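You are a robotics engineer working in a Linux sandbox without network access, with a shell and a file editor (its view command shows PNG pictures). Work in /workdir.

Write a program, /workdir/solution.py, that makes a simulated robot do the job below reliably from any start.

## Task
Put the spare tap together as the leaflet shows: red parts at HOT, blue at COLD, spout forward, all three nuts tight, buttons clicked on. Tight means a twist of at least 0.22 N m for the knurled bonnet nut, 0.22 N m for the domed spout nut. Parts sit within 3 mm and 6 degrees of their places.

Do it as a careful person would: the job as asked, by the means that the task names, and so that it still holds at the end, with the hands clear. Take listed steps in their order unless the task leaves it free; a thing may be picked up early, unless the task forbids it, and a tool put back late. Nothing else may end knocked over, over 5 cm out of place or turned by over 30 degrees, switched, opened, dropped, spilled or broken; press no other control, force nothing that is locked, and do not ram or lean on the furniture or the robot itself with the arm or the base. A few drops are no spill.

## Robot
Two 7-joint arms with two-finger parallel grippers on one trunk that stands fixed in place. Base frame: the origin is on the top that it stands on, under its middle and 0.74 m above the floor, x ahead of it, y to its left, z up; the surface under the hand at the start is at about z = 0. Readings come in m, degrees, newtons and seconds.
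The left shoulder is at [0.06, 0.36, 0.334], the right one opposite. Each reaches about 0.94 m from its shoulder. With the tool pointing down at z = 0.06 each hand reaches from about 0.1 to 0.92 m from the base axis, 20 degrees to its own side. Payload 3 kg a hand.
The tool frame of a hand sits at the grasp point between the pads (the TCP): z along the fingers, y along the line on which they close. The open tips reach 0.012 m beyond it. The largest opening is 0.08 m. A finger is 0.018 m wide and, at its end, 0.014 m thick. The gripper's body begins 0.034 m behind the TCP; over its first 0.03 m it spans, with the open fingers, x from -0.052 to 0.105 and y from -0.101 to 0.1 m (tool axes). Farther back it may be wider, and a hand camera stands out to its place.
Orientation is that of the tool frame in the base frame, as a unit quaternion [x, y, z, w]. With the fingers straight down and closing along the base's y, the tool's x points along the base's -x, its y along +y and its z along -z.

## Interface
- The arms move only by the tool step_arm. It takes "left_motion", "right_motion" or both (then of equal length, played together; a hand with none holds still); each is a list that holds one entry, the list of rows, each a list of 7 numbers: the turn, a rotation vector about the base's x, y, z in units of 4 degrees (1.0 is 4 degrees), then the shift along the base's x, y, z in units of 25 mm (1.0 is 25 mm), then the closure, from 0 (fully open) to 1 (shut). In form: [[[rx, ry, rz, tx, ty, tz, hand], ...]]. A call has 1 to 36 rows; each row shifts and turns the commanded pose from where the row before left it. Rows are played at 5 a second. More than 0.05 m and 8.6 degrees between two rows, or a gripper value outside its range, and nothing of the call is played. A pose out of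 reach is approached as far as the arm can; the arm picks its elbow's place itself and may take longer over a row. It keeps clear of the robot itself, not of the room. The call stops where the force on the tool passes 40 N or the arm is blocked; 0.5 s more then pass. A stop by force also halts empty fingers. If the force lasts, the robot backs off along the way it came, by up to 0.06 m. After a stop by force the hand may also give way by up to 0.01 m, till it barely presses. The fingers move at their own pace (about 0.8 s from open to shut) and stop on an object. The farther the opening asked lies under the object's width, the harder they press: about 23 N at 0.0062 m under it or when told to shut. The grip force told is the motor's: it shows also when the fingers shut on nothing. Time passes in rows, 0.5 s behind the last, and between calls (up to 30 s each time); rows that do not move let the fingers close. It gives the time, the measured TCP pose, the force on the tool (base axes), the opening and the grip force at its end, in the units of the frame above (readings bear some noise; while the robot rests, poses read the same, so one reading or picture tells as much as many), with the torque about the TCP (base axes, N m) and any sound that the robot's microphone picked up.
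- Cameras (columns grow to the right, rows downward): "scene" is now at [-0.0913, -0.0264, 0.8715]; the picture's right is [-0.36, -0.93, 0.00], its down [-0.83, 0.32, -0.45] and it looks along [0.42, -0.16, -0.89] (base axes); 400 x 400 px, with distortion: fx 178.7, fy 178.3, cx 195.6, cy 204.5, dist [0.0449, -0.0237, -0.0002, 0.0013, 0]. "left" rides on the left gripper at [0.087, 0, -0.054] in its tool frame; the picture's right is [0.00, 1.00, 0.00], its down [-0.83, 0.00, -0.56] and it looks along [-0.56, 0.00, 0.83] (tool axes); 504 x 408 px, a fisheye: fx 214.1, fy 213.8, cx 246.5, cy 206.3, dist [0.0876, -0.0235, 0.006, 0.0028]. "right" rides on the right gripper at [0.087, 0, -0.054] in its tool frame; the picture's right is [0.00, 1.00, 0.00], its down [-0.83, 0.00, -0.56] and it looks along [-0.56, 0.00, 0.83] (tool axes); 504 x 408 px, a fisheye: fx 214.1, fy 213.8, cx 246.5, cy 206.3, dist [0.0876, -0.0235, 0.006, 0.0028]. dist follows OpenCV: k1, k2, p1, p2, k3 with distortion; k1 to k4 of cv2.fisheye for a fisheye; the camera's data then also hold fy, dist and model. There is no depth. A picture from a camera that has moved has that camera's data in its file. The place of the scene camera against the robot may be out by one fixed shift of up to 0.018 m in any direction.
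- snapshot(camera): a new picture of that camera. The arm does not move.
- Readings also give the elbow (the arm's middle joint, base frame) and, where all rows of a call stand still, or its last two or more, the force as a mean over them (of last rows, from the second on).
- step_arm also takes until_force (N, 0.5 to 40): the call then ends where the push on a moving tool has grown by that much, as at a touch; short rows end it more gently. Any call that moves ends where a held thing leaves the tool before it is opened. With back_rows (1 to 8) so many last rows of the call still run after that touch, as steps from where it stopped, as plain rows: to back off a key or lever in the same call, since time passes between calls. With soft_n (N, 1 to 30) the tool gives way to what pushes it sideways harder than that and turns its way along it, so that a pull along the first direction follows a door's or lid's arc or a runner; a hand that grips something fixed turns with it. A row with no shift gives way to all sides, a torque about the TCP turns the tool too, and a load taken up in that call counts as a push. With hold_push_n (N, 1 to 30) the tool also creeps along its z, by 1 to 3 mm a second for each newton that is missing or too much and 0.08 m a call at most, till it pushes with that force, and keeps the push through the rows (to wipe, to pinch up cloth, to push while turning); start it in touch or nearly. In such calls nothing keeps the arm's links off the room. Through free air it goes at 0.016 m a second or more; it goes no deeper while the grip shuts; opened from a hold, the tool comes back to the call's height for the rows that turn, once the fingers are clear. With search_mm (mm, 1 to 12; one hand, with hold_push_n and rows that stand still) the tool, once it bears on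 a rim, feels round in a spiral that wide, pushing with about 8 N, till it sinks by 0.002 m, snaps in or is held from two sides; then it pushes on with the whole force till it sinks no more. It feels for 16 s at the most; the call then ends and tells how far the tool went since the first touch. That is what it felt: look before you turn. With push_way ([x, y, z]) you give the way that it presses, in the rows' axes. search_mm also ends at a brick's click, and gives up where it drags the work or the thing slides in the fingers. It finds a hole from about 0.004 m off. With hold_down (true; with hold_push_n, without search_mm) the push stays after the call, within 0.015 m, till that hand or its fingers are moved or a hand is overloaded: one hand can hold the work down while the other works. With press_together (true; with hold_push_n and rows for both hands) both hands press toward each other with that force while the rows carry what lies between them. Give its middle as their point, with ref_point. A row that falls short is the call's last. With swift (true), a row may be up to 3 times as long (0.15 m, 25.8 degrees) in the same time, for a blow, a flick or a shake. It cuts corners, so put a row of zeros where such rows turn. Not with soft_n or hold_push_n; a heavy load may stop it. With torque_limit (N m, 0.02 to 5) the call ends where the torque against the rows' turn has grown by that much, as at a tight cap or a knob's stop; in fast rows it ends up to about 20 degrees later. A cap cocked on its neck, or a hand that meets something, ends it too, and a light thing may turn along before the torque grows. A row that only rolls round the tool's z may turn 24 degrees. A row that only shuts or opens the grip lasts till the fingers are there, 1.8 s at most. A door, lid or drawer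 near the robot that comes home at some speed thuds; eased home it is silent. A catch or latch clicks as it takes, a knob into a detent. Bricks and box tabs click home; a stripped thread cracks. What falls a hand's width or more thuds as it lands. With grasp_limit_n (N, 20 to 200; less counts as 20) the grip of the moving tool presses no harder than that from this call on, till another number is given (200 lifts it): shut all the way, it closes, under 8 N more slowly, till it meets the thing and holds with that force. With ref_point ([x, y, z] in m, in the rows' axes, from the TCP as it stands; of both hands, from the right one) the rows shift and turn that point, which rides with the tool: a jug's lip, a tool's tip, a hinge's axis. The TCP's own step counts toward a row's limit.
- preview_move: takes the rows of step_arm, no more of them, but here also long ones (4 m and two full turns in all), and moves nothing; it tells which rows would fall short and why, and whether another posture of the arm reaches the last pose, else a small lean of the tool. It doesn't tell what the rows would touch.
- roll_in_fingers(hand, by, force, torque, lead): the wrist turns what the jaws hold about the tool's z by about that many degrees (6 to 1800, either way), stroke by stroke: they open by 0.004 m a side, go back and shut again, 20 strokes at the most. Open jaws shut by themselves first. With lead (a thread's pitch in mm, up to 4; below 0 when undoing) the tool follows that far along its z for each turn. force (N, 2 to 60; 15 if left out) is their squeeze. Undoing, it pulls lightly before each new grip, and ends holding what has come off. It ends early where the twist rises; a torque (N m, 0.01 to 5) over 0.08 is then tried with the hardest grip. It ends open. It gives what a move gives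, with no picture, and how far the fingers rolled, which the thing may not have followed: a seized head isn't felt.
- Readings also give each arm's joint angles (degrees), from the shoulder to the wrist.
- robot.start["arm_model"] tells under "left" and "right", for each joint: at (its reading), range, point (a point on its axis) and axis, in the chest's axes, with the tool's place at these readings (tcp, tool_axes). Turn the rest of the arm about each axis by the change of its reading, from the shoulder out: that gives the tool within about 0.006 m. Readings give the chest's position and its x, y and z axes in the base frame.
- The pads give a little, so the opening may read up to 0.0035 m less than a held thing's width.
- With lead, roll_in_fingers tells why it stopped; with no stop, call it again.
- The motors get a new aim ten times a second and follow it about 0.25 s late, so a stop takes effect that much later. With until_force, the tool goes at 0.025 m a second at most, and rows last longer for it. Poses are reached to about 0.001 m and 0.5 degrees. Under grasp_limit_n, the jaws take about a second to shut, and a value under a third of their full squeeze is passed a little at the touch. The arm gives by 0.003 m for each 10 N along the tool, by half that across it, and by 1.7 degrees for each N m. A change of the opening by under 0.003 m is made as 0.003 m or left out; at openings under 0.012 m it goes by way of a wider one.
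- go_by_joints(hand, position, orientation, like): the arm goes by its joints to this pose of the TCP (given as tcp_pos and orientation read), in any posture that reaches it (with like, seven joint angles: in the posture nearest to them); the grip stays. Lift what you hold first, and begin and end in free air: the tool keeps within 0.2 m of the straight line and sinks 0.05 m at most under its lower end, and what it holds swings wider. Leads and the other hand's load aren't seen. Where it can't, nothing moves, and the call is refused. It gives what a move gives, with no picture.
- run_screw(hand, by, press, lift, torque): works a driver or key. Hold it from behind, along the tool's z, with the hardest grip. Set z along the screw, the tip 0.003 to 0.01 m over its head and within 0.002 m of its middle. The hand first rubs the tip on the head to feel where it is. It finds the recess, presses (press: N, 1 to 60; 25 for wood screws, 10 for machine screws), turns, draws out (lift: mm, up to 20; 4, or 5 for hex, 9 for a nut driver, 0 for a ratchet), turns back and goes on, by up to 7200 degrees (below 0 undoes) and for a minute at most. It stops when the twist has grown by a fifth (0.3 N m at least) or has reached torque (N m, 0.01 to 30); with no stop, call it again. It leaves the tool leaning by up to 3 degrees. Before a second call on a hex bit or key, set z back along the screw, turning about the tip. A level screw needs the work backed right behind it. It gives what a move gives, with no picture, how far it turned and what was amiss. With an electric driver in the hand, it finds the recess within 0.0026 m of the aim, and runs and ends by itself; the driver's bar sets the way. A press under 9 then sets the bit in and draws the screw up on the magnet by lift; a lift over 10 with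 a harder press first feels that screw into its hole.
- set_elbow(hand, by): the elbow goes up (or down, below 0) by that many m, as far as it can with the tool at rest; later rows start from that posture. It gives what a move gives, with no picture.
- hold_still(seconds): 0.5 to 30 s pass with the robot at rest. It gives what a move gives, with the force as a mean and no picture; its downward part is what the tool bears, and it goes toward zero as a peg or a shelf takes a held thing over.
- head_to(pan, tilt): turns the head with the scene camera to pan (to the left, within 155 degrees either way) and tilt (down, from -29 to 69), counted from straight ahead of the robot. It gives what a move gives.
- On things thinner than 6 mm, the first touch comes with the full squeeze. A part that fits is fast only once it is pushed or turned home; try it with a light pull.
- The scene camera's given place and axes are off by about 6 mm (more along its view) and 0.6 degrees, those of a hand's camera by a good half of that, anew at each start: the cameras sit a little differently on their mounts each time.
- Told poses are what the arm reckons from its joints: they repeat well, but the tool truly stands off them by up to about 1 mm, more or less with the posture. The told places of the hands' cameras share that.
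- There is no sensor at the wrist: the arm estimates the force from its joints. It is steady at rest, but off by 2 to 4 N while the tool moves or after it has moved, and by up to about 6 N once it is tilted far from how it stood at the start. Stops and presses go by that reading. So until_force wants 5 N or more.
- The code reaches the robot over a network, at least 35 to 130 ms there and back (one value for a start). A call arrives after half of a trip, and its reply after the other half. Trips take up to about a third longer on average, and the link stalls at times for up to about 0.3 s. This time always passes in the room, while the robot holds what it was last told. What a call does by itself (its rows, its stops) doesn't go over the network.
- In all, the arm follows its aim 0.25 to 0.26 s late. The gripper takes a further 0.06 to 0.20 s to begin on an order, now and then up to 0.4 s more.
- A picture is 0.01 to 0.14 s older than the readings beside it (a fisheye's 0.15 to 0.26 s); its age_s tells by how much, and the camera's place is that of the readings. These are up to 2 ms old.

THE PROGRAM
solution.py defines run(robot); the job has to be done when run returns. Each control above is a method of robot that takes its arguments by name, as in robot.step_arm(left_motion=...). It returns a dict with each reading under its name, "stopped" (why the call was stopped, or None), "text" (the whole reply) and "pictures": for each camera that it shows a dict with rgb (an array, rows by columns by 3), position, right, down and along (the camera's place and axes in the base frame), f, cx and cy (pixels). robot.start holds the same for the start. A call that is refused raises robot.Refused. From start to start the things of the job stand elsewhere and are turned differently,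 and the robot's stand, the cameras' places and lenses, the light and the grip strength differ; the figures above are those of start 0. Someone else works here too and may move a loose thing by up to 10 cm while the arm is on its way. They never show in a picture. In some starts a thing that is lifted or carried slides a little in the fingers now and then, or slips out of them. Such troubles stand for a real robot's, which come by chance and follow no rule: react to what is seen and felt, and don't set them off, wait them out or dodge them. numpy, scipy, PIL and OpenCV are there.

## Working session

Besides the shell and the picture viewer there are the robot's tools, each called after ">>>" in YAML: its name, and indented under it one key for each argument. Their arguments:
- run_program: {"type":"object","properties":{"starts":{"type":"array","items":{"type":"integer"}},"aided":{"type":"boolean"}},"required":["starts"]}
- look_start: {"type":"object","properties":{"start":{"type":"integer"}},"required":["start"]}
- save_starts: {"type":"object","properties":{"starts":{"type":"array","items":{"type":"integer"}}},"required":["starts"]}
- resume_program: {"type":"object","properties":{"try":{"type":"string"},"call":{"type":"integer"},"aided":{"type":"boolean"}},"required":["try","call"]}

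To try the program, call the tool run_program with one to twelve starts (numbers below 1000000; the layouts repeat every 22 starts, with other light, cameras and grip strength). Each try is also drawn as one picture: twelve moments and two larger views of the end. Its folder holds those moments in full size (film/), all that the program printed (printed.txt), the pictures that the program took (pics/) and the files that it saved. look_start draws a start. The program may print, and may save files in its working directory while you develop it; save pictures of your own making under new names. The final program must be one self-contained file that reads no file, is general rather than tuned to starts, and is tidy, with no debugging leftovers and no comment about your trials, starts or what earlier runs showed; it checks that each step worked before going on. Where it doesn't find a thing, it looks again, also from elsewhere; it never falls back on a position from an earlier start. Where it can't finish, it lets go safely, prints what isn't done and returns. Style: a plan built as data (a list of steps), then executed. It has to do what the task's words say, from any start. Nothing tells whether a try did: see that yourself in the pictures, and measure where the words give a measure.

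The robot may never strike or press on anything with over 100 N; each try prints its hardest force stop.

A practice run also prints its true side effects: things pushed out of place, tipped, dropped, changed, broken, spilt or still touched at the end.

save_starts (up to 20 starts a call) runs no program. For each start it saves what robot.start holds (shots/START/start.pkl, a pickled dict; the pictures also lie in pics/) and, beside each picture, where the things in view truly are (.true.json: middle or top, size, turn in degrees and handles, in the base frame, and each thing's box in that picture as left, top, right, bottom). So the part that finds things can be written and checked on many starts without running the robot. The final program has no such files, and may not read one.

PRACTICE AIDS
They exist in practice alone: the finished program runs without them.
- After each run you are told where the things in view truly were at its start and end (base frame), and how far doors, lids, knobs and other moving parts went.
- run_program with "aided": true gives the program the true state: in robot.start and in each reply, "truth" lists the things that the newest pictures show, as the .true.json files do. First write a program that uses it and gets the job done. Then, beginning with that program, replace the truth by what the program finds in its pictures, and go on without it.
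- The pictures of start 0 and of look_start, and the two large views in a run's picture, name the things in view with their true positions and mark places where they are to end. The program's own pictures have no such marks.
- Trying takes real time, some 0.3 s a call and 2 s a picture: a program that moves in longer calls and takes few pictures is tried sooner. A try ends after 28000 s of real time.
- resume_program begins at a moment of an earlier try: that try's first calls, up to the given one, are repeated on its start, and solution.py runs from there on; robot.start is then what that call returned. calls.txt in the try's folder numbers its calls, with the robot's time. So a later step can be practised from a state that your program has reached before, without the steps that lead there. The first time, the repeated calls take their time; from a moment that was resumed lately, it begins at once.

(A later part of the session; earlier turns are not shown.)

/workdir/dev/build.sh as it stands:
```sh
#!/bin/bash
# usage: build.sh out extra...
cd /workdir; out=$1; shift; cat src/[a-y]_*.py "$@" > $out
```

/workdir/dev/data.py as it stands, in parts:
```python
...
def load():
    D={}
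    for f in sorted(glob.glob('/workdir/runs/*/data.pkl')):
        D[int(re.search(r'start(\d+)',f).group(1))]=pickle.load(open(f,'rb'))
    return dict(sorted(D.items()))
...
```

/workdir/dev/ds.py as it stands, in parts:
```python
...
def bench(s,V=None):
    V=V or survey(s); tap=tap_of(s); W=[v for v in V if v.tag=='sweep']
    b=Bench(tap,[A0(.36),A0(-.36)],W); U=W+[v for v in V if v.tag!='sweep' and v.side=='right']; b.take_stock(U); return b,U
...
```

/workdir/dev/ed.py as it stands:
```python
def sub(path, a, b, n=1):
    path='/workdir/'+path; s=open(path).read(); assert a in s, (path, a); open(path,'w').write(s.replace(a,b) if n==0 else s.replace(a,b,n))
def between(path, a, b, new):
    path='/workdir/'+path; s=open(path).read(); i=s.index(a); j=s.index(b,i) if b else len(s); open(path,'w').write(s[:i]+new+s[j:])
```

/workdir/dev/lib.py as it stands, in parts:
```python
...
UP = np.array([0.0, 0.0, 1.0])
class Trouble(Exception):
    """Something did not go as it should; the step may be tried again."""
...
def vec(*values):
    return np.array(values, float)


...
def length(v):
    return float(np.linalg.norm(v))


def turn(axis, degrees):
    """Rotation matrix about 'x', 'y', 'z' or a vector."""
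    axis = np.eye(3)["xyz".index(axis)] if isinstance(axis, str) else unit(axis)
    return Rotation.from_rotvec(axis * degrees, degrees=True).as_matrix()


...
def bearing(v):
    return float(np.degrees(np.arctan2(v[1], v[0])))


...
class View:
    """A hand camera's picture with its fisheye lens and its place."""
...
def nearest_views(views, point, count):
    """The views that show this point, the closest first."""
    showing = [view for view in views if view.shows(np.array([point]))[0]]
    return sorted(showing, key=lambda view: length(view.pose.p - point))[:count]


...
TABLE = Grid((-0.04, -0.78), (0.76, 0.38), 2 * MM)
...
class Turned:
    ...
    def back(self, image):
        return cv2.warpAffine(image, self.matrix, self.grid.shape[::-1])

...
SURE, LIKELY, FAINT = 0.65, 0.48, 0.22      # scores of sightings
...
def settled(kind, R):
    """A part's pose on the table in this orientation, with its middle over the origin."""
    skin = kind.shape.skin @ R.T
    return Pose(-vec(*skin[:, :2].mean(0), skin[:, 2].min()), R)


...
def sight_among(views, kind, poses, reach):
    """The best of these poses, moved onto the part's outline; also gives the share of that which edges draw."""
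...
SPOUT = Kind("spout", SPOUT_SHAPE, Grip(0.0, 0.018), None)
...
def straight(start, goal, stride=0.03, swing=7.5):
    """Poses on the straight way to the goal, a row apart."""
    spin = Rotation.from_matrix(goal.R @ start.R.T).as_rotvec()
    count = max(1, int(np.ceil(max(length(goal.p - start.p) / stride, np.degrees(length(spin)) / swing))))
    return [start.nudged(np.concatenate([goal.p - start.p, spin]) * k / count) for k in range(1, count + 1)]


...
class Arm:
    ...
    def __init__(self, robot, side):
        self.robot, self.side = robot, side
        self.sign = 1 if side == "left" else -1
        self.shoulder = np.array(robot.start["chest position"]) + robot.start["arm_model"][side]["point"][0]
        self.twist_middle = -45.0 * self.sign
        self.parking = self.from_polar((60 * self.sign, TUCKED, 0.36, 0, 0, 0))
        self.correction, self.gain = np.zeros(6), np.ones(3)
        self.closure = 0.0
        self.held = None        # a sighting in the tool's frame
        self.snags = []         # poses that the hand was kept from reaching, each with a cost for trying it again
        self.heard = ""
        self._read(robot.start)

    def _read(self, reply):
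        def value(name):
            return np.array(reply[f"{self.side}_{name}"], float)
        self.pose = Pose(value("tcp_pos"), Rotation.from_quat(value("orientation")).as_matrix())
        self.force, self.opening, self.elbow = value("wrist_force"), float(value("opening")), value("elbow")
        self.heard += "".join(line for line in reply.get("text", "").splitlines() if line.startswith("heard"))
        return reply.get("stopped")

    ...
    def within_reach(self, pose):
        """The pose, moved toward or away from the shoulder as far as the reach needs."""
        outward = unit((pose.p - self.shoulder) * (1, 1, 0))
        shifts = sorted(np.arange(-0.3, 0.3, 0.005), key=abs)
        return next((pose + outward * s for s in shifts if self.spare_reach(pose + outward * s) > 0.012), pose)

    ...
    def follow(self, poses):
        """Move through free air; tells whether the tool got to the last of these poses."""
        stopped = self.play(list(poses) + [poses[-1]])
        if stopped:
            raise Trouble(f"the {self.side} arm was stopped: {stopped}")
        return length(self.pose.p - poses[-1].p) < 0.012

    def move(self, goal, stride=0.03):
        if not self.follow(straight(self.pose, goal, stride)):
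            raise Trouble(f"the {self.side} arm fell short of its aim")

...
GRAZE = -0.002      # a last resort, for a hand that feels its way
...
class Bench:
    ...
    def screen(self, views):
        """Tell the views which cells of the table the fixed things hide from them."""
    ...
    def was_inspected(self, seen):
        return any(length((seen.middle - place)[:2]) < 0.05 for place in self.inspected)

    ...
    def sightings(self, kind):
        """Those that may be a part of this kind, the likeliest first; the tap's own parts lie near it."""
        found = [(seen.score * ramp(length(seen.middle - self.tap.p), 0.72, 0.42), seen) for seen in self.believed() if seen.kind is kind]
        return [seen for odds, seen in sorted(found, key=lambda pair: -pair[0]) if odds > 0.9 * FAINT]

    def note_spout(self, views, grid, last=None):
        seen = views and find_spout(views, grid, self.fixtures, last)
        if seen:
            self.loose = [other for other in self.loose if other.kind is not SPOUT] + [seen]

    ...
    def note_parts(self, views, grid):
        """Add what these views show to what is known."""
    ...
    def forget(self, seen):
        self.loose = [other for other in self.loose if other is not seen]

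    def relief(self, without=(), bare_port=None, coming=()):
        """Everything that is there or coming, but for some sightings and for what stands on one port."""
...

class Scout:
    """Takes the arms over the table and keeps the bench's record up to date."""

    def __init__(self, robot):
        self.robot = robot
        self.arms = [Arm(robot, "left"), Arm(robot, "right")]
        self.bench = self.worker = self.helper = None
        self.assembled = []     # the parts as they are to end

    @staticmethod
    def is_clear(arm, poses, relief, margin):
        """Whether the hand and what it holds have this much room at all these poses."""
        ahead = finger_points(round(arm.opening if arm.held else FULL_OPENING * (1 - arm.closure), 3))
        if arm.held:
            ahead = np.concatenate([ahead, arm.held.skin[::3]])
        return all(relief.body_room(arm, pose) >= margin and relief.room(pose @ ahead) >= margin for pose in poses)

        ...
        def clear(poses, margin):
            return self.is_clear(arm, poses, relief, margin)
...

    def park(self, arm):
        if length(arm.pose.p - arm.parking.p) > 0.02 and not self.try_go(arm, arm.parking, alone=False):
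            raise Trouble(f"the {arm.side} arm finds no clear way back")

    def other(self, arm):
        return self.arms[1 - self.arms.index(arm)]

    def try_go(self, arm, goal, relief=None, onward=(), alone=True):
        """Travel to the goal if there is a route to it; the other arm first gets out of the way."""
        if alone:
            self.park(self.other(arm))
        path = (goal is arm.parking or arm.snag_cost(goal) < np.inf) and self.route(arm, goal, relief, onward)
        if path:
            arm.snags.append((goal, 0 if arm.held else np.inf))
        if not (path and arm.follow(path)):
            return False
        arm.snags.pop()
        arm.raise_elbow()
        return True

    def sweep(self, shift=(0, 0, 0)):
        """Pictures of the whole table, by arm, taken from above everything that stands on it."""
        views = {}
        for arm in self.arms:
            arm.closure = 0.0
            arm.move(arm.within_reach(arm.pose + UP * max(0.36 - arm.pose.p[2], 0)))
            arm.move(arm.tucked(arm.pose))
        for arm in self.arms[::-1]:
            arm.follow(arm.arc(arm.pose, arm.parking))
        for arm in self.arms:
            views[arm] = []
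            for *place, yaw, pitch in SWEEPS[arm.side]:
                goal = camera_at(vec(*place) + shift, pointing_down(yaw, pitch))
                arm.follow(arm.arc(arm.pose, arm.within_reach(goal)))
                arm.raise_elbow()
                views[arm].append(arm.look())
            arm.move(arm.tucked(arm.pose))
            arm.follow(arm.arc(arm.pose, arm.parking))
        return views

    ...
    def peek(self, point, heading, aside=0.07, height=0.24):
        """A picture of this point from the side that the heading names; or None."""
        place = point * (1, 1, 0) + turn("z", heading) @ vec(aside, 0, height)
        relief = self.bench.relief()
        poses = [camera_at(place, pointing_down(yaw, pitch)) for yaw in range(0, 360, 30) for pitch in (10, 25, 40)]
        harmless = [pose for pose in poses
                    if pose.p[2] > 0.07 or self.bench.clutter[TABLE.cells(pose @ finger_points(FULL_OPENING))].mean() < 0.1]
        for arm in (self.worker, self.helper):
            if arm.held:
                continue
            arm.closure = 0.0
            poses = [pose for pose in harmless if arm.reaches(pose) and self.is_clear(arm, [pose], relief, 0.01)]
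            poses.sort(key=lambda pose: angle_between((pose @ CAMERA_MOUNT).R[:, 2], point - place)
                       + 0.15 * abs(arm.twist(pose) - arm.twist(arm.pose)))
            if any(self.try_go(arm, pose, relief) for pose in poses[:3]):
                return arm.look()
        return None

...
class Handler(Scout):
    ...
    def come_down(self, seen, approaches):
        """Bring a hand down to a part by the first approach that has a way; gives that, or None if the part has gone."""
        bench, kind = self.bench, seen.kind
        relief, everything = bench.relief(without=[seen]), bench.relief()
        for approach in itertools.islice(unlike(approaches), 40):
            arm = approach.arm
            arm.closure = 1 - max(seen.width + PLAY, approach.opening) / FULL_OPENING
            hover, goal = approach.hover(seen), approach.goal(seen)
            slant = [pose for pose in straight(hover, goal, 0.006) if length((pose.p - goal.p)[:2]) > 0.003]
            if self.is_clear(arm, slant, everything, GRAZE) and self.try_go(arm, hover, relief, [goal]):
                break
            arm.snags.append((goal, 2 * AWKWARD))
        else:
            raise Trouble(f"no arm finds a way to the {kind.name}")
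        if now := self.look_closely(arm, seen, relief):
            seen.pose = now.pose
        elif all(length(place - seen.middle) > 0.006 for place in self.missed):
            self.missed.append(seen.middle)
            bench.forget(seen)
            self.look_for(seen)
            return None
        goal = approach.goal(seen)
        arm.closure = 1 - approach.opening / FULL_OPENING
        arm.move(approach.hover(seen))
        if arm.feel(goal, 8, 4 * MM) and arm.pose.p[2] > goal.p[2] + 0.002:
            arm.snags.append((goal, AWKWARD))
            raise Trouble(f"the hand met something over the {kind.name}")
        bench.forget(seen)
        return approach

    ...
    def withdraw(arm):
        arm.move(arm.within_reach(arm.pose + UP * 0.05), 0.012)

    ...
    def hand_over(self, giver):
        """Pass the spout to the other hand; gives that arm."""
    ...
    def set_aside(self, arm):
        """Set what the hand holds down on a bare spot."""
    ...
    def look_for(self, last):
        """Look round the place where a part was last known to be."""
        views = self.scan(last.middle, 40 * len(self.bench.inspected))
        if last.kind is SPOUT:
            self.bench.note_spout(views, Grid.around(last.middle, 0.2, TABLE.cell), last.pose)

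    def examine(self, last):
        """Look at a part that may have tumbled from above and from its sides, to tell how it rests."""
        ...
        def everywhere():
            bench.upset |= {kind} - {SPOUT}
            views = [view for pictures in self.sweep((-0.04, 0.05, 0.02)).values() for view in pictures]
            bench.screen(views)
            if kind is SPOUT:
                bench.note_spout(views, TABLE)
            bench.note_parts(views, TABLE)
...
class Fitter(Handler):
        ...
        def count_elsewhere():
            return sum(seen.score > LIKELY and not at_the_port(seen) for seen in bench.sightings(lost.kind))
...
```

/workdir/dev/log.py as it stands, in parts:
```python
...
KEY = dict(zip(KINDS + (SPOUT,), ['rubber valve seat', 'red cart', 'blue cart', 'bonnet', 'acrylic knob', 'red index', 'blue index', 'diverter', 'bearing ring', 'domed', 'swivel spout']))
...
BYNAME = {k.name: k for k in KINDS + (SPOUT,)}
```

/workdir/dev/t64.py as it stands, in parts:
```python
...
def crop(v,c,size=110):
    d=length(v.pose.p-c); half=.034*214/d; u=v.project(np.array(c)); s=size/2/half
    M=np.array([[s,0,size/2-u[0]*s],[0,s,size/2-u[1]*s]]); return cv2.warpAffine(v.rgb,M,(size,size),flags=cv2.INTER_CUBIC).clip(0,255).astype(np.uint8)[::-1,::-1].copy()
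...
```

```bash
cd /workdir; cat dev/t82.py dev/t81.py dev/t78.py; sed -n 1,30p dev/t79.py; ls -la /tmp/*.pkl
```

```text
# collect the examine groups with their truth
from data import *
from ds import KEY
G=[]
for d in sorted(glob.glob('/workdir/runs/04[6-9]*')):
    f=open(d+'/shots.pkl','rb'); S=[]
    while True:
        try: c=pickle.load(f)
        except EOFError: break
        S.append(c)
    done=[]
    for l in open(d+'/calls.log'):
        m=re.match(r'## \[(\d+) \d+s\]\s+examined ([a-z ]+) ([\d.]+) \[([^]]*)\] -> (\S+)',l)
        if not m: continue
        n=int(m[1]); p=np.array(m[4].split(),float)*MM; kind=BYNAME[m[2]]
        V=[c for c in S if c['tag']=='examine' and c['n']<=n and c['n']>n-70 and (abs(length((c['position']-p)[:2])-.1)<.012 or abs(length((c['position']-p)[:2])-.02)<.008) and c['position'][2]<p[2]+.22]
        V=list({tuple((c['position']*100).round()):c for c in V}.values())
        T=[t for c in S if abs(c['n']-n)<40 and c['n']<=n for t in c['truth'] if KEY[kind] in t['name'] and length((t['centre']-p)[:2])<.045]
        t=T[-1] if T else None
        key=(kind.name,tuple((p[:2]*50).round()),t and (t['tilt']//30,tuple(np.round(t['centre'],2))))
        if key in done: continue
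        done.append(key); G.append(dict(run=d.split('/')[-1],n=n,kind=kind.name,p=p,scan=float(m[3]),res=m[5],t=t,V=V))
pickle.dump(G,open('/tmp/exam.pkl','wb'))
print(len(G))
for g in G:
    if g['res']=='None' or not g['t'] or len(g['V'])<3: print(g['run'][2:].replace('_start','/'),g['kind'][-6:],(g['p']*1000).round().astype(int),g['scan'],g['res'],len(g['V']),g['t'] and (((g['t']['centre']-g['p'])*1000).round().astype(int),g['t']['tilt']))
from t80 import *
def lopsided(view,pose,radii=(4.2,4.8,5.4,6.0,6.6)):
    shifts = level_shifts(0.003, 0.3 * MM) @ pose.R.T
    sc=silhouette([view], KNOB_BORE, pose, brightness, -1.0, shifts)
    face = pose + shifts[sc.argmax()]
    rays=np.array([turn('z',a)[:,0] for a in range(0,360,12)])
    pts=np.multiply.outer(vec(*radii)*MM,rays)
    S=level_shifts(0.0012,0.15*MM)
    col,ok=view.colours(face@(pts+S[:,None,None]))
    if not ok.all(): return None
    g=np.log(col.mean(-1)+15)
    odd=np.sqrt(((g-np.roll(g,15,-1))**2).mean((1,2)))
    return odd.min(),sc.max()
if __name__=='__main__':
  for inv in (1,0):
    R=[]
    for ang,d,run,c,p in items(inv):
        r=lopsided(mk(c),Pose(p,turn('x',180)))
        if r: R.append((ang,d*1000,*r))
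    R=np.array(R)
    if inv: print(R)
    else:
        for a,b in ((0,12),(12,35),(35,52),(52,66)):
            s=(R[:,0]>=a)&(R[:,0]<b)&(R[:,3]>.3); print(a,b,s.sum(),np.percentile(R[s,2],[10,50,90,97,100]))
from t64 import *
import os
out=[]
for d in sorted(glob.glob('/workdir/runs/04[2-8]*')):
    if not os.path.exists(d+'/shots.pkl'): continue
    f=open(d+'/shots.pkl','rb')
    while True:
        try: c=pickle.load(f)
        except EOFError: break
        if c['step'] is None: continue
        for t in c['truth']:
            if 'acrylic' in t['name'] and length(np.array(t['centre'])-c['position'])<.2:
                out.append((os.path.basename(d),c,t))
pickle.dump(out,open('/tmp/knobs.pkl','wb'))
print(collections.Counter((r,int(t['tilt']//30*30)) for r,c,t in out if t['tilt']>20), len(out))
from t64 import *
K=pickle.load(open('/tmp/knobs.pkl','rb'))
def mk(c):
    c=dict(c); c['rgb']=cv2.imdecode(c['rgb'],1); return View(c,c['p'],c['opening'],c['cor'],c['gain'])
def enh(im):
    g=im.astype(float); m=g.mean((0,1)); s=g.std(); return ((g-m)/s*55+128).clip(0,255).astype(np.uint8)
if __name__=='__main__':
  rows=[]
  for sel in (lambda t:t['tilt']>160,lambda t:t['tilt']<10 and t['centre'][2]<.02):
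    L=[(length(np.array(t['centre'])-c['position']),r,c,t) for r,c,t in K if sel(t)]
    L=[x for x in L if abs(mk(x[2]).project(np.array(x[3]['centre']))-(250,200)).max()<150]
    L.sort(key=lambda x:x[0]); L=L[:40:4] if len(L)>40 else L[:10]
    r=[crop(mk(c),np.array(t['centre']),240) for d,_,c,t in L]; r+=[r[0]*0]*(10-len(r)); rows+=[np.hstack(r[:5]),np.hstack(r[5:])]
    print([(x[1][:3],round(x[0]*1000)) for x in L])
  cv2.imwrite('/tmp/a.png',np.vstack(rows)[...,::-1])
-rw-r--r-- 1 agent agent  38138305 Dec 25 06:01 /tmp/close.pkl
-rw-r--r-- 1 agent agent 149532931 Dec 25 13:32 /tmp/exam.pkl
-rw-r--r-- 1 agent agent   6419139 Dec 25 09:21 /tmp/knob.pkl
-rw-r--r-- 1 agent agent 965082573 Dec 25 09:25 /tmp/knob2.pkl
-rw-r--r-- 1 agent agent 404595134 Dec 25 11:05 /tmp/knobs.pkl
```

```bash
cd /workdir; for s in 53 58 52; do echo == $s; n=$(grep -n "TROUBLE.*\(no clear way\|no arm finds\|fell short\)" runs/049_start$s/calls.log | head -1 | cut -d: -f1); grep -v "^[0-9]* preview" runs/049_start$s/calls.log | awk -v n=$n 'NR>=1' > /tmp/c.log; m=$(grep -n "TROUBLE.*\(no clear way\|no arm finds\|fell short\)" /tmp/c.log | head -1 | cut -d: -f1); sed -n "$((m-7)),$((m+2))p" /tmp/c.log | cut -c1-170; sed -n "$((n-1))p" runs/049_start$s/calls.log | cut -c1-260; done
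```

```text
== 53
702 set_elbow {'hand': 'right', 'by': 0.3} []
703 set_elbow {'hand': 'right', 'by': 0.3} []
707 1068 examine l 36 rz-63 dz-265.2 c0.00  [ 102.2 -145.1   93.8] F [0.6 2.4 1.6] Tz0.12 op80.0 gf0  
708 1069 examine l 3 rz0 dz-50.0 c0.00  [ 102.4 -144.6   44.4] F [0.6 1.3 2.2] Tz0.17 op80.0 gf0  
709 1070 examine l 1 rz0 dz0.0 c0.00  [ 102.4 -144.6   44.5] F [0.5 1.2 2.1] Tz0.17 op80.0 gf0  
710 snapshot {'camera': 'left'} []
## [710 1070s]   examined bonnet nut 0.74 [ 45.6 -45.1  16.8] -> 0.53 true-est [ 2.4 -8.9  9. ] tilt 90/0
## [710 1070s] TROUBLE no arm finds a way to the bonnet nut @ report>fetch>take>come_down
711 1076  l 3 rz0 dz0.0 c0.00  [ 102.4 -144.6   44.5] F [0.5 1.3 2.1] Tz0.17 op80.0 gf0  
712 1078  l 6 rz0 dz50.0 c0.00  [ 102.4 -145.2   93.8] F [1.7 1.3 0.3] Tz-0.05 op80.0 gf0  
## [710 1070s]   examined bonnet nut 0.74 [ 45.6 -45.1  16.8] -> 0.53 true-est [ 2.4 -8.9  9. ] tilt 90/0
== 58
406 689 come_down l 2 rz-1 dz-0.2 c0.00  [ 266.1 -305.8   53.9] F [-0.8  0.   0.6] Tz0.16 op80.0 gf0  
407 692 come_down l 10 rz-0 dz-40.0 c0.00 {'until_force': 8} [ 266.5 -305.9   13.6] F [ 1.2 -1.2  0. ] Tz0.22 op80.0 gf0  
## [407 692s]   c30 SHOVE unsuited
408 695  l 13 rz0 dz0.0 c0.00 {'until_force': 12} [ 223.7 -281.1   14.4] F [ 0.7 -0.5  1.3] Tz0.15 op80.0 gf0  
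409 696  l 2 rz0 dz0.0 c0.00  [ 225.4 -282.1   14. ] F [-0.6 -0.6  0.8] Tz0.15 op80.0 gf0  
410 698  l 6 rz0 dz50.0 c0.00  [ 225.1 -282.3   63.9] F [-0.6 -0.4 -1.5] Tz0.04 op80.0 gf0  
## [410 698s]   scan [ 238.9 -295.2   16.8]
## [411 698s] TROUBLE the left arm finds no clear way back @ shove>look_for>scan>peek><genexpr>>try_go>park
412 699  l 3 rz0 dz0.0 c0.00  [ 225.1 -282.3   63.8] F [-0.5 -0.5 -1.4] Tz0.02 op80.0 gf0  
413 700  l 6 rz0 dz50.0 c0.00  [ 225.1 -282.5   73.8] F [ 0.4  0.4 -1.4] Tz0.05 op80.0 gf0  
411 preview_move {} ['left hand would fall short: row 2, 3 (row 2: the arm would meet the other arm; short by 0.05 m and 0.0 degrees; another posture of the arm reaches the last pose)']
== 52
## [862 1306s]   scan [44. 52.  0.]
864 1315 scan r 32 rz-86 dz0.0 c0.00  [112.7 125.1 142.2] F [ 2.3 -1.6  1.2] Tz-0.28 op80.0 gf0  
865 1316 scan r 1 rz0 dz0.0 c0.00  [112.9 125.2 142.4] F [ 2.6 -1.6  1.2] Tz-0.28 op80.0 gf0  
866 snapshot {'camera': 'right'} []
870 1319 sweep l 2 rz0 dz0.0 c0.00  [239.3 671.6 360. ] F [-0.9  0.4  2. ] Tz0.01 op80.0 gf0  
871 1320 sweep l 2 rz0 dz0.0 c0.00  [239.3 671.7 360. ] F [-0.9  0.4  2. ] Tz0.01 op80.0 gf0  
872 1321 sweep r 9 rz0 dz217.8 c0.00  [112.9 125.2 176.4] F [ 1.3 -0.6 -0.6] Tz-0.25 op80.0 gf0  
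## [872 1321s] TROUBLE the right arm fell short of its aim @ report>fetch>find>everywhere>sweep>move
873 1322  l 3 rz0 dz0.0 c0.00  [239.3 671.6 360. ] F [-0.9  0.4  1.9] Tz0.01 op80.0 gf0  
874 1324  r 3 rz0 dz0.0 c0.00  [112.8 125.2 176.2] F [ 1.2 -0.6 -0.7] Tz-0.24 op80.0 gf0  
872 1321 sweep r 9 rz0 dz217.8 c0.00  [112.9 125.2 176.4] F [ 1.3 -0.6 -0.6] Tz-0.25 op80.0 gf0  
```

```bash
cd /workdir; cat > /tmp/e1.py <<'EOF'
from ed import *
G='/workdir/src/g_arm.py'; I='/workdir/src/i_scout.py'; J='/workdir/src/j_handle.py'; K='/workdir/src/k_fit.py'
sub(G,'''        self.heard = ""
        self._read(robot.start)''','''        self.came_by = []       # the poses of the last journey
        self.heard = ""
        self._read(robot.start)''')
sub(G,'''        self.heard += "".join(''','''        self.clock = reply["time_s"]
        self.heard += "".join(''')
between(I,'    def park(self, arm):','    def other(self, arm):','''    def park(self, arm):
        """Take an arm to its place beside the robot; one that is hemmed in first goes back the way it came."""
        while length(arm.pose.p - arm.parking.p) > 0.02 and not self.try_go(arm, arm.parking, alone=False):
            back, arm.came_by = arm.came_by[::-1], []
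            if not (back and self.is_clear(arm, back[1:], self.bench.relief(), GRAZE)):
                raise Trouble(f"the {arm.side} arm finds no clear way back")
            arm.follow(straight(arm.pose, back[0]) + back[1:])

''')
sub(I,'''        arm.snags.pop()
''','''        arm.snags.pop()
        arm.came_by = path[int(np.argmax([pose.p[2] for pose in path])):]
''')
sub(I,'''        for arm in self.arms:
            arm.closure = 0.0
            arm.move(arm.within_reach(arm.pose + UP * max(0.36 - arm.pose.p[2], 0)))
''','''        for arm in self.arms:
            arm.closure = 0.0
            if self.bench:
                self.park(arm)
            arm.move(arm.within_reach(arm.pose + UP * max(0.36 - arm.pose.p[2], 0)))
''')
sub(I,'''        place = point * (1, 1, 0) + turn("z", heading) @ vec(aside, 0, height)
''','''        if self.worker.clock > PATIENCE:
            raise Trouble("the job has taken too long")
        place = point * (1, 1, 0) + turn("z", heading) @ vec(aside, 0, height)
''')
sub(I,'''}


class Scout:''','''}
PATIENCE = 4500     # seconds


class Scout:''')
sub(J,'''            if self.is_clear(arm, slant, everything, GRAZE) and self.try_go(arm, hover, relief, [goal]):''','''            onward = [goal] if approach.shove is None else [goal, goal + approach.shove, hover + approach.shove]
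            if self.is_clear(arm, slant, everything, GRAZE) and self.try_go(arm, hover, relief, onward):''')
sub(J,'''        arm.move(arm.within_reach(arm.pose + UP * 0.05), 0.012)''','''        arm.follow(straight(arm.pose, arm.within_reach(arm.pose + UP * 0.05), 0.012))''')
sub(K,'''        for arm in self.arms:
            if arm.held:
                self.set_aside(arm)
        while self.lost:''','''        for arm in self.arms:
            if arm.held:
                self.set_aside(arm)
            self.park(arm)
        while self.lost:''')
EOF
PYTHONPATH=dev python /tmp/e1.py; cat dev/ed.py; dev/build.sh dev/lib.py; cd dev; export OMP_NUM_THREADS=1; python - <<'EOF'
import pickle, numpy as np
G=pickle.load(open('/tmp/exam.pkl','rb'))
import collections
print(collections.Counter((g['kind'][-6:], g['t'] is not None, g['res']=='None') for g in G))
for i,g in enumerate(G):
    if g['t'] and (g['res']=='None'): print(i,g['run'][2:].replace('_start','/'),g['kind'][-6:],(g['p']*1000).round().astype(int),g['scan'],len(g['V']),((g['t']['centre']-g['p'])*1000).round().astype(int),g['t']['tilt'])
EOF
```

```text
def sub(path, a, b, n=1):
    path='/workdir/'+path; s=open(path).read(); assert a in s, (path, a); open(path,'w').write(s.replace(a,b) if n==0 else s.replace(a,b,n))
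def between(path, a, b, new):
    path='/workdir/'+path; s=open(path).read(); i=s.index(a); j=s.index(b,i) if b else len(s); open(path,'w').write(s[:i]+new+s[j:])
Counter({('verter', False, True): 18, ('et nut', True, False): 16, ('knob', True, False): 16, ('knob', False, True): 10, ('tridge', True, False): 8, ('button', True, False): 7, ('r seat', False, True): 6, ('verter', True, False): 4, ('ed nut', True, False): 4, ('g ring', True, False): 4, ('et nut', False, True): 3, ('r seat', True, False): 3, ('verter', False, False): 3, ('knob', True, True): 2, ('knob', False, False): 2, ('r seat', False, False): 2, ('tridge', True, True): 2, ('verter', True, True): 2, ('et nut', True, True): 1, ('r seat', True, True): 1})
1 6/2 et nut [ 430 -125   67] 0.48 5 [10 27 -7] 0
15 8/28 knob [412 111  22] 0.67 5 [  1 -19   1] 90
16 9/44 knob [ 360 -604   24] 0.91 5 [-22   8  -1] 90
66 9/52 tridge [ 328 -107   11] 0.88 5 [-4 -5 -2] 100
67 9/52 tridge [ 318 -120   22] 0.7 5 [  6   8 -13] 100
70 9/52 verter [317  17  14] 0.8 5 [-4 -8 -1] 131
74 9/52 verter [315  10   7] 0.55 5 [-2 -1  6] 131
103 9/53 r seat [ 302 -167    5] 0.73 5 [  7 -17   1] 0Traceback (most recent call last):
  File "/tmp/e1.py", line 3, in <module>
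    sub(G,'''        self.heard = ""
    ~~~^^^^^^^^^^^^^^^^^^^^^^^^^^^^^
            self._read(robot.start)''','''        self.came_by = []       # the poses of the last journey
            ^^^^^^^^^^^^^^^^^^^^^^^^^^^^^^^^^^^^^^^^^^^^^^^^^^^^^^^^^^^^^^^^^^^^^^^^^^^^^^^^^^^^^^^^^^^^^
            self.heard = ""
            ^^^^^^^^^^^^^^^
            self._read(robot.start)''')
            ^^^^^^^^^^^^^^^^^^^^^^^^^^^
  File "/workdir/dev/ed.py", line 2, in sub
    path='/workdir/'+path; s=open(path).read(); assert a in s, (path, a); open(path,'w').write(s.replace(a,b) if n==0 else s.replace(a,b,n))
                             ~~~~^^^^^^
FileNotFoundError: [Errno 2] No such file or directory: '/workdir//workdir/src/g_arm.py'
```

```bash
cd /workdir; sed -i "s#'/workdir/src/#'src/#g" /tmp/e1.py; cat >> /tmp/e1.py <<'EOF'
sub(J,'''            kind = arm.held.kind
            if kind is SPOUT:
                self.hand_over(arm)
''','''            kind = arm.held.kind
            (self.hand_over if kind is SPOUT else self.park)(arm)
''')
sub(J,'''        self.missed = []        # places where a close look did not show the part
''','''        self.missed = []        # places where a close look did not show the part
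        self.searched = collections.Counter()       # by kind, how many searches have been made for the step in hand
''')
between(J,'        def everywhere():','    def make_room','''        def everywhere():
            bench.upset |= {kind} - {SPOUT}
            shift = vec(-0.04, 0.05, 0.02) if self.searched[kind] > 2 else vec(0.03, -0.04, 0.0)
            views = [view for pictures in self.sweep(shift).values() for view in pictures]
            bench.screen(views)
            if kind is SPOUT:
                bench.note_spout(views, TABLE)
            bench.note_parts(views, TABLE)

        def where_it_may_have_rolled():
            if kind in bench.upset:
                everywhere()
        searches = [round_the_ports, where_it_may_have_rolled, round_the_spout, *[in_a_blind_spot] * 3, under_the_spout,
                    everywhere, *[in_a_blind_spot] * 4]
        while True:
            found = bench.sightings(kind)[:count]
            doubtful = next((seen for seen in found if seen.score < SURE and not bench.was_inspected(seen)), None)
            if tumbled := next((seen for seen in found if not seen.examined), None):
                self.examine(tumbled)
            elif doubtful:
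                bench.forget(doubtful)
                self.look_for(doubtful)
            elif len(found) == count:
                return found
            elif self.searched[kind] < len(searches):
                self.searched[kind] += 1
                searches[self.searched[kind] - 1]()
            else:
                raise Trouble(f"a {kind.name} is nowhere to be seen")

''')
sub(K,'''        self.step = step
        if step.by''','''        if step is not self.step:
            self.searched.clear()
        self.step = step
        if step.by''')
sub(K,'''        known = count_elsewhere()
''','''        known, self.searched[lost.kind] = count_elsewhere(), 0
''')
EOF
PYTHONPATH=dev python /tmp/e1.py; dev/build.sh dev/lib.py; cd dev; cat t64.py | head -20; cat > t83.py <<'EOF'
from t64 import *
G=pickle.load(open('/tmp/exam.pkl','rb'))
def mk(c):
    c=dict(c); c['rgb']=cv2.imdecode(c['rgb'],1); return View(c,c['p'],c['opening'],c['cor'],c['gain'])
if __name__=='__main__':
    rows=[]
    for i in map(int,sys.argv[1:]):
        g=G[i]; r=[crop(mk(c),np.array(g['t']['centre']) if g['t'] else g['p'],200) for c in g['V'][:5]]; r+=[r[0]*0]*(5-len(r)); rows.append(np.hstack(r))
    cv2.imwrite('/tmp/a.png',np.vstack(rows)[...,::-1])
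EOF
python t83.py 15 66 70 103
```

```text
from data import *
from ds import KEY
ORDER=(BONNET_NUT, KNOB, DOMED_NUT, RED_BUTTON, SEAT, RING, RED_CARTRIDGE, DIVERTER)
def cases(run):
    """groups of views with the truth of the tumbled part"""
    V=[v for v in shots(run) if v.step is not None]; out=[]; seen0={}
    for v in V:
        if v.held: continue
        k=ORDER[v.step]
        if v.tag=='fallen' or v.tag in('fclose','look_twice'):
            T=[t for t in v.truth if KEY[k] in t['name']]
            if not T: continue
            t=min(T,key=lambda t:angle_between(v.pose.R[:,2],np.array(t['centre'])-v.pose.p)-40*(t['tilt']>20))
            key=(v.step,tuple(np.round(t['centre'],2)),t['tilt']//20)
            if not out or out[-1]['key']!=key: out.append(dict(key=key,kind=k,t=t,far=[],near=[]))
            out[-1]['far' if v.tag=='fallen' else 'near'].append(v)
    return out
def crop(v,c,size=110):
    d=length(v.pose.p-c); half=.034*214/d; u=v.project(np.array(c)); s=size/2/half
    M=np.array([[s,0,size/2-u[0]*s],[0,s,size/2-u[1]*s]]); return cv2.warpAffine(v.rgb,M,(size,size),flags=cv2.INTER_CUBIC).clip(0,255).astype(np.uint8)[::-1,::-1].copy()
```

View /tmp/a.png

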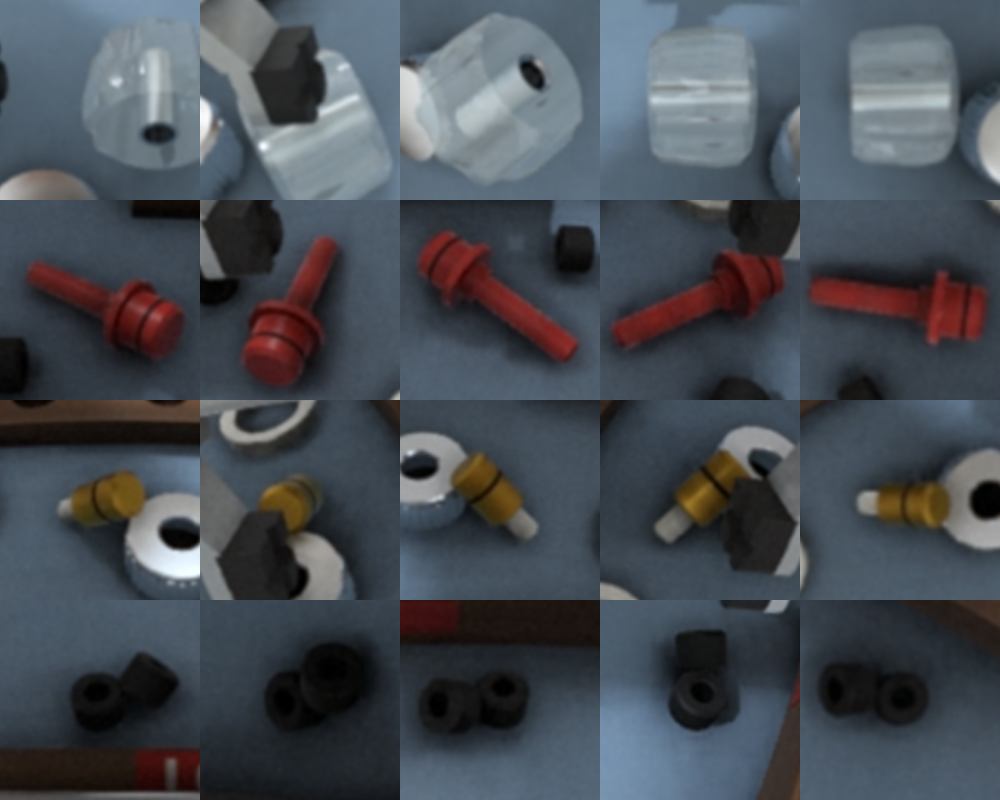

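```bash
cd /workdir/dev; cat ../src/b_wfit.py | sed -n 1,201p
```

```text
# ---------------------------------------------------------------- shapes and their outlines

def spokes(axis, radius, spacing):
    """Unit vectors round an axis, about one spacing apart at this radius."""
    u = unit(cross(axis, vec(0.3, 0.5, 0.8)))
    angles = np.linspace(0, 2 * np.pi, max(8, int(2 * np.pi * radius / spacing)), endpoint=False)
    return np.outer(np.cos(angles), u) + np.outer(np.sin(angles), cross(axis, u))


def midpoints(span, spacing):
    count = max(1, round(span / spacing))
    return (np.arange(count) + 0.5) / count


class Shape:
    """A rigid thing made of round pieces, each (one end, other end, radius), with rims of holes."""

    def __init__(self, pieces, holes=()):
        self.pieces = [(vec(*a) * MM, vec(*b) * MM, r * MM) for a, b, r in pieces]
        self.holes = [(vec(*centre) * MM, r * MM) for centre, r in holes]
        self.skin, self.normals, self.owner = self._surface(2.5 * MM)

    @classmethod
    def turned(cls, steps, holes=()):
        """A part turned about z: steps are (low, high, radius) and holes (height, radius), in mm."""
        return cls([((0, 0, low), (0, 0, high), r) for low, high, r in steps], [((0, 0, z), r) for z, r in holes])

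    def _surface(self, spacing):
        """Points on the outer surface, with their normals and the piece that each lies on."""
        points, normals, owner = [], [], []
        for index, (a, b, radius) in enumerate(self.pieces):
            axis = unit(b - a)
            bands = [(a + t * (b - a), radius, None) for t in midpoints(length(b - a), spacing)]
            for end, outward in ((a, -axis), (b, axis)):
                bore = max([r for centre, r in self.holes if length(centre - end) < MM], default=0.0)
                bands += [(end, bore + t * (radius - bore), outward) for t in midpoints(radius - bore, spacing)]
            for centre, r, outward in bands:
                radial = spokes(axis, r, spacing)
                points.append(centre + r * radial)
                normals.append(radial if outward is None else np.tile(outward, (len(radial), 1)))
                owner.append(np.full(len(radial), index))
        points, normals, owner = map(np.concatenate, (points, normals, owner))
        outer = self.distance(points + 0.5 * MM * normals) > 0
        return points[outer], normals[outer], owner[outer]

    def distance(self, points):
        """Of points from the shape, with its holes filled; below 0 inside."""
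        nearest = np.inf
        for a, b, radius in self.pieces:
            axis = unit(b - a)
            along = (points - a) @ axis
            across = np.linalg.norm(points - a - along[..., None] * axis, axis=-1)
            nearest = np.minimum(nearest, np.maximum(across - radius, np.maximum(-along, along - length(b - a))))
        return nearest

    def hides(self, eye, points, grow=-0.3 * MM, beyond=1.0):
        """Whether the line of sight from the eye to each point passes through the shape."""
        hidden = np.zeros(len(points), bool)
        sight = points - eye
        for a, b, radius in self.pieces:
            axis = unit(b - a)
            along, start = sight @ axis + 1e-12, (eye - a) @ axis
            across, offset = sight - np.outer(along, axis), eye - a - start * axis
            square = (across * across).sum(1) + 1e-12
            middle = -(across @ offset) / square
            spread = middle ** 2 - (offset @ offset - (radius + grow) ** 2) / square
            half = np.sqrt(np.maximum(spread, 0))
            ends = np.sort([(-grow - start) / along, (length(b - a) + grow - start) / along], axis=0)
            hidden |= (spread > 0) & (np.maximum(middle - half, ends[0]) < np.minimum(np.minimum(middle + half, ends[1]), beyond))
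        return hidden

    def outline(self, eye, spacing=1.5 * MM, creases=True):
        """Visible edge points as seen from the eye (own frame), with their outward normals."""
        points, normals, is_hole = [], [], []

        def rim(centre, axis, radius, outward, hole):
            radial = spokes(axis, radius, spacing)
            normal = unit(cross(cross(axis, radial), centre + radius * radial - eye))
            points.append(centre + radius * radial)
            normals.append(normal * np.sign((normal * (-radial if hole else radial + outward)).sum(1, keepdims=True)))
            is_hole.append(np.full(len(radial), hole))

        for a, b, radius in self.pieces:
            axis = unit(b - a)
            rim(a, axis, radius, -axis, False)
            rim(b, axis, radius, axis, False)
            toward = eye - a - (eye - a) @ axis * axis
            if length(toward) > 1.2 * radius:
                cosine = radius / length(toward)
                steps = np.linspace(0, 1, int(length(b - a) / spacing) + 2)[1:-1, None]
                for side in (1, -1):
                    normal = cosine * unit(toward) + side * np.sqrt(1 - cosine ** 2) * cross(axis, unit(toward))
                    points.append(a + steps * (b - a) + radius * normal)
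                    normals.append(np.tile(normal, (len(steps), 1)))
                    is_hole.append(np.zeros(len(steps), bool))
        for centre, radius in self.holes:
            rim(centre, UP, radius, 0, True)
        points, normals, is_hole = map(np.concatenate, (points, normals, is_hole))
        through = is_hole & (len(self.holes) == 2)
        for centre, radius in self.holes:
            crossing = eye + (points - eye) * ((centre[2] - eye[2]) / (points[:, 2:] - eye[2] + 1e-12))
            through &= np.linalg.norm(crossing[:, :2], axis=1) < radius + 0.01 * MM
        keep = through | ~self.hides(eye, points)
        if not creases:
            keep &= is_hole | ~self.hides(eye, points + 0.6 * MM * normals, 0, 9.0)
        return points[keep], normals[keep]


@dataclass
class Edges:
    """Outline points of a shape and where one view shows edges for them."""
    view: View
    points: np.ndarray
    normals: np.ndarray
    found: np.ndarray
    weights: np.ndarray

    def misses(self, pose):
        """Distances in pixels between the outline at this pose and the edges."""
        return ((self.view.project(pose @ self.points) - self.found) * self.normals).sum(1)


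def drawn_outline(view, shape, pose, spacing, creases):
    """A shape's visible outline: its points, their pixels and their outward normals in the picture."""
    eye = pose.local(view.pose.p)
    points, outward = shape.outline(eye, spacing, creases)
    pixels = view.project(pose @ points)
    along = cross(outward, unit(points - eye))
    normals = unit(view.project(pose @ (points + 0.2 * MM * along)) - pixels)[:, ::-1] * (1, -1)
    normals *= np.sign(((view.project(pose @ (points + 0.2 * MM * outward)) - pixels) * normals).sum(1))[:, None]
    return points, pixels, normals


def find_edges(view, shape, pose, reach, creases=True, spacing=1.5 * MM, tone=None, lowest=-1.0):
    """The strongest edge within reach (pixels) across each visible outline point from the lowest height up."""
    points, pixels, normals = drawn_outline(view, shape, pose, spacing, creases)
    tangents = normals[:, ::-1] * (1, -1)
    offsets = np.arange(-reach - 1, reach + 1.01, 0.5)
    line = pixels[:, None] + offsets[:, None] * normals[:, None]
    shown = (look_up(view.free, line).min(1) > 0.99) & (points[:, 2] >= lowest)
    profile = sum(look_up(view.rgb, line + side * tangents[:, None]) for side in (-1, 0, 1)) / 3
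    if tone is None:
        slope = np.linalg.norm(profile[:, 2:] - profile[:, :-2], axis=-1)
    else:
        slope = np.maximum(tone(profile[:, :-2]) - tone(profile[:, 2:]), 0)
    offsets = offsets[1:-1]
    peak = (slope * np.exp(-0.5 * (offsets / reach) ** 2))[:, 1:-1].argmax(1) + 1
    before, top, after = (slope[np.arange(len(peak)), peak + k] for k in (-1, 0, 1))
    shift = offsets[peak] + 0.5 * np.clip(0.5 * (after - before) / np.maximum(2 * top - before - after, 1e-3), -1, 1)
    weights = top / (top + 12) * (top >= np.maximum(before, after))
    return Edges(view, *(a[shown] for a in (points, normals, pixels + shift[:, None] * normals, weights)))


def silhouette(views, shape, pose, tone, contrast, shifts=((0, 0, 0),)):
    """The share of a shape's silhouette along which the tone falls off, or any colour changes, for each shift of the pose."""
    total, count = 0.0, 8.0
    for view in views:
        points, _, normals = drawn_outline(view, shape, pose, 2 * MM, False)
        pixels = view.project(pose @ points + np.asarray(shifts)[:, None])
        inside, outside = (look_up(view.rgb, pixels + side * normals) for side in (-1.5, 1.5))
        step = tone(inside) - tone(outside) if tone else np.sqrt(np.linalg.norm(inside - outside, axis=-1))
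        shown = look_up(view.free, pixels + 1.5 * normals) > 0.99
        total = total + (shown * np.clip(step / contrast, -0.3, 1)).sum(1)
        count = count + shown.sum(1)
    return total / count


def robust_fit(misses, weights, spread, tolerance):
    """Parameters, each expected within its spread of zero, that make the misses small."""
    spread = np.asarray(spread, float)
    x = np.zeros(len(spread))
    base = misses(x)
    slopes = np.stack([(misses(spread * unit_step * 0.01) - base) / 0.01 for unit_step in np.eye(len(spread))], 1)
    for _ in range(8):
        trust = weights / (1 + ((base + slopes @ x) / tolerance) ** 2) / tolerance ** 2
        x = -np.linalg.solve(slopes.T @ (slopes * trust[:, None]) + np.eye(len(x)), slopes.T @ (trust * base))
    return x * spread


def fit_pose(views, shape, pose, spread, reaches=(4, 2.5, 1.5, 1.5), about=None, **options):
    """Draw the shape's outline onto the edges of the views; gives the pose and the share that fits.

    The spread is along and about the axes of the frame named by about, else the base's at the shape's origin.
    """
    def changed(change):
        frame = about or Pose(pose.p)
        return frame @ Pose(np.zeros(3)).nudged(change) @ frame.inverse() @ pose
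    for reach in reaches:
        edges = [find_edges(view, shape, pose, reach, **options) for view in views]
        weights = np.concatenate([e.weights for e in edges])
        if len(weights) < 12:
            return pose, 0.0

        def misses(change):
            return np.concatenate([e.misses(changed(change)) for e in edges])
        change = robust_fit(misses, weights, spread, reach / 3)
        share = float(np.mean(weights * (np.abs(misses(change)) < 0.8)))
        pose = changed(change)
    return pose, share
```

```bash
cd /workdir/dev; export OMP_NUM_THREADS=1; cat > t84.py <<'EOF'
from t83 import *
for i in (66,67,15,16):
    g=G[i]; kind=BYNAME[g['kind']]; V=[mk(c) for c in g['V']]; place=g['p']*(1,1,0)
    V=nearest_views(V,place+UP*.01,5); print(i,len(V),g['t'])
    for tilt in (0,180,*kind.lies):
        P=[settled(kind, turn("z", yaw) @ turn("y", tilt)) + place for yaw in range(0, 360 if tilt % 180 else 1, 15)]
        for reach in (.014,.026):
            s,share=sight_among(V,kind,P,reach); print('  ',tilt,reach,'%.2f %.2f'%(s.score,share),(s.middle-g['t']['centre'])*1000,round(bearing(s.pose.R[:,2])))
EOF
python t84.py
```

```text
66 5 {'name': 'red cartridge', 'centre': [0.324, -0.112, 0.009], 'size': [0.024, 0.024, 0.06], 'yaw': -23.0, 'tilt': 100, 'foot_top_z': [-0.012, 0.031]}
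   0 0.014 0.08 0.09 [11.39 13.25 13.14] -85
   0 0.026 0.08 0.09 [11.39 13.25 13.14] -85
   180 0.014 0.06 0.10 [ 3.93 12.09 27.46] -54
   180 0.026 0.06 0.10 [ 3.93 12.09 27.46] -54
   61 0.014 0.10 0.11 [0.62 8.83 8.57] -151
   61 0.026 0.14 0.12 [11.2  22.38  8.57] 90
   100 0.014 0.25 0.13 [4.   4.41 1.67] -132
   100 0.026 0.25 0.13 [4.   4.41 1.67] -132
67 5 {'name': 'red cartridge', 'centre': [0.324, -0.112, 0.009], 'size': [0.024, 0.024, 0.06], 'yaw': -23.0, 'tilt': 100, 'foot_top_z': [-0.012, 0.031]}
   0 0.014 0.04 0.09 [ -7.64 -13.39  13.14] 90
   0 0.026 0.06 0.09 [12.   10.94 13.14] 123
   180 0.014 0.05 0.09 [-11.01 -11.77  27.46] 62
   180 0.026 0.04 0.08 [ 4.32  7.57 27.46] 168
   61 0.014 0.11 0.12 [-3.45  4.43  8.57] -151
   61 0.026 0.11 0.11 [11.33  9.1   8.57] -90
   100 0.014 0.10 0.10 [2.28 1.73 1.67] -133
   100 0.026 0.33 0.15 [4.76 4.99 1.67] -131
15 5 {'name': 'acrylic knob', 'centre': [0.413, 0.092, 0.023], 'size': [0.046, 0.046, 0.032], 'yaw': -89.0, 'tilt': 90, 'foot_top_z': [-0.008, 0.055]}
   0 0.014 0.05 0.08 [ 4.29  6.65 -8.02] 15
   0 0.026 0.12 0.10 [ 4.23  1.12 -8.02] 91
   180 0.014 0.05 0.08 [ 2.59 10.01 -8.58] -146
   180 0.026 0.09 0.10 [ 4.09 -1.4  -8.58] 171
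   90 0.014 0.24 0.15 [-1.26 18.64 -0.6 ] 0
   90 0.026 0.34 0.17 [ 0.02  0.68 -0.6 ] 178
16 5 {'name': 'acrylic knob', 'centre': [0.338, -0.596, 0.023], 'size': [0.046, 0.046, 0.032], 'yaw': -32.0, 'tilt': 90, 'foot_top_z': [-0.005, 0.052]}
   0 0.014 0.08 0.10 [11.31 -1.22 -8.02] -84
   0 0.026 0.10 0.10 [ 1.94  5.87 -8.02] -64
   180 0.014 0.07 0.09 [10.96  0.12 -8.58] 123
   180 0.026 0.12 0.11 [ 3.53  1.68 -8.58] 38
   90 0.014 0.06 0.08 [10.97  0.38 -0.6 ] -180
   90 0.026 0.68 0.23 [ 0.76  0.42 -0.6 ] -120
```

```bash
cd /workdir/dev; export OMP_NUM_THREADS=1; cat > t84.py <<'EOF'
from t83 import *
for i in (66,67,15,16):
    g=G[i]; kind=BYNAME[g['kind']]
    print(i,[(c['side'][0],(np.array(t['centre'])*1000).round().astype(int).tolist(),t['yaw']) for c in g['V'] for t in c['truth'] if KEY[kind] in t['name'] and length(t['centre']-g['p'])<.06])
EOF
python t84.py
```

```text
66 [('r', [324, -112, 9], -23.0), ('r', [324, -112, 9], -23.0), ('r', [324, -112, 9], -23.0), ('r', [324, -112, 9], -23.0), ('r', [324, -112, 9], -23.0)]
67 [('r', [324, -112, 9], -23.0), ('r', [324, -112, 9], -23.0), ('r', [324, -112, 9], -23.0), ('l', [324, -112, 9], -23.0), ('r', [324, -112, 9], -23.0)]
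15 [('r', [413, 110, 23], -89.0), ('r', [413, 100, 23], -89.0), ('r', [413, 92, 23], -89.0), ('r', [413, 92, 23], -89.0), ('r', [413, 92, 23], -89.0)]
16 [('r', [338, -596, 23], -32.0), ('r', [338, -596, 23], -32.0), ('r', [338, -596, 23], -32.0), ('r', [338, -596, 23], -32.0), ('r', [338, -596, 23], -32.0)]
```

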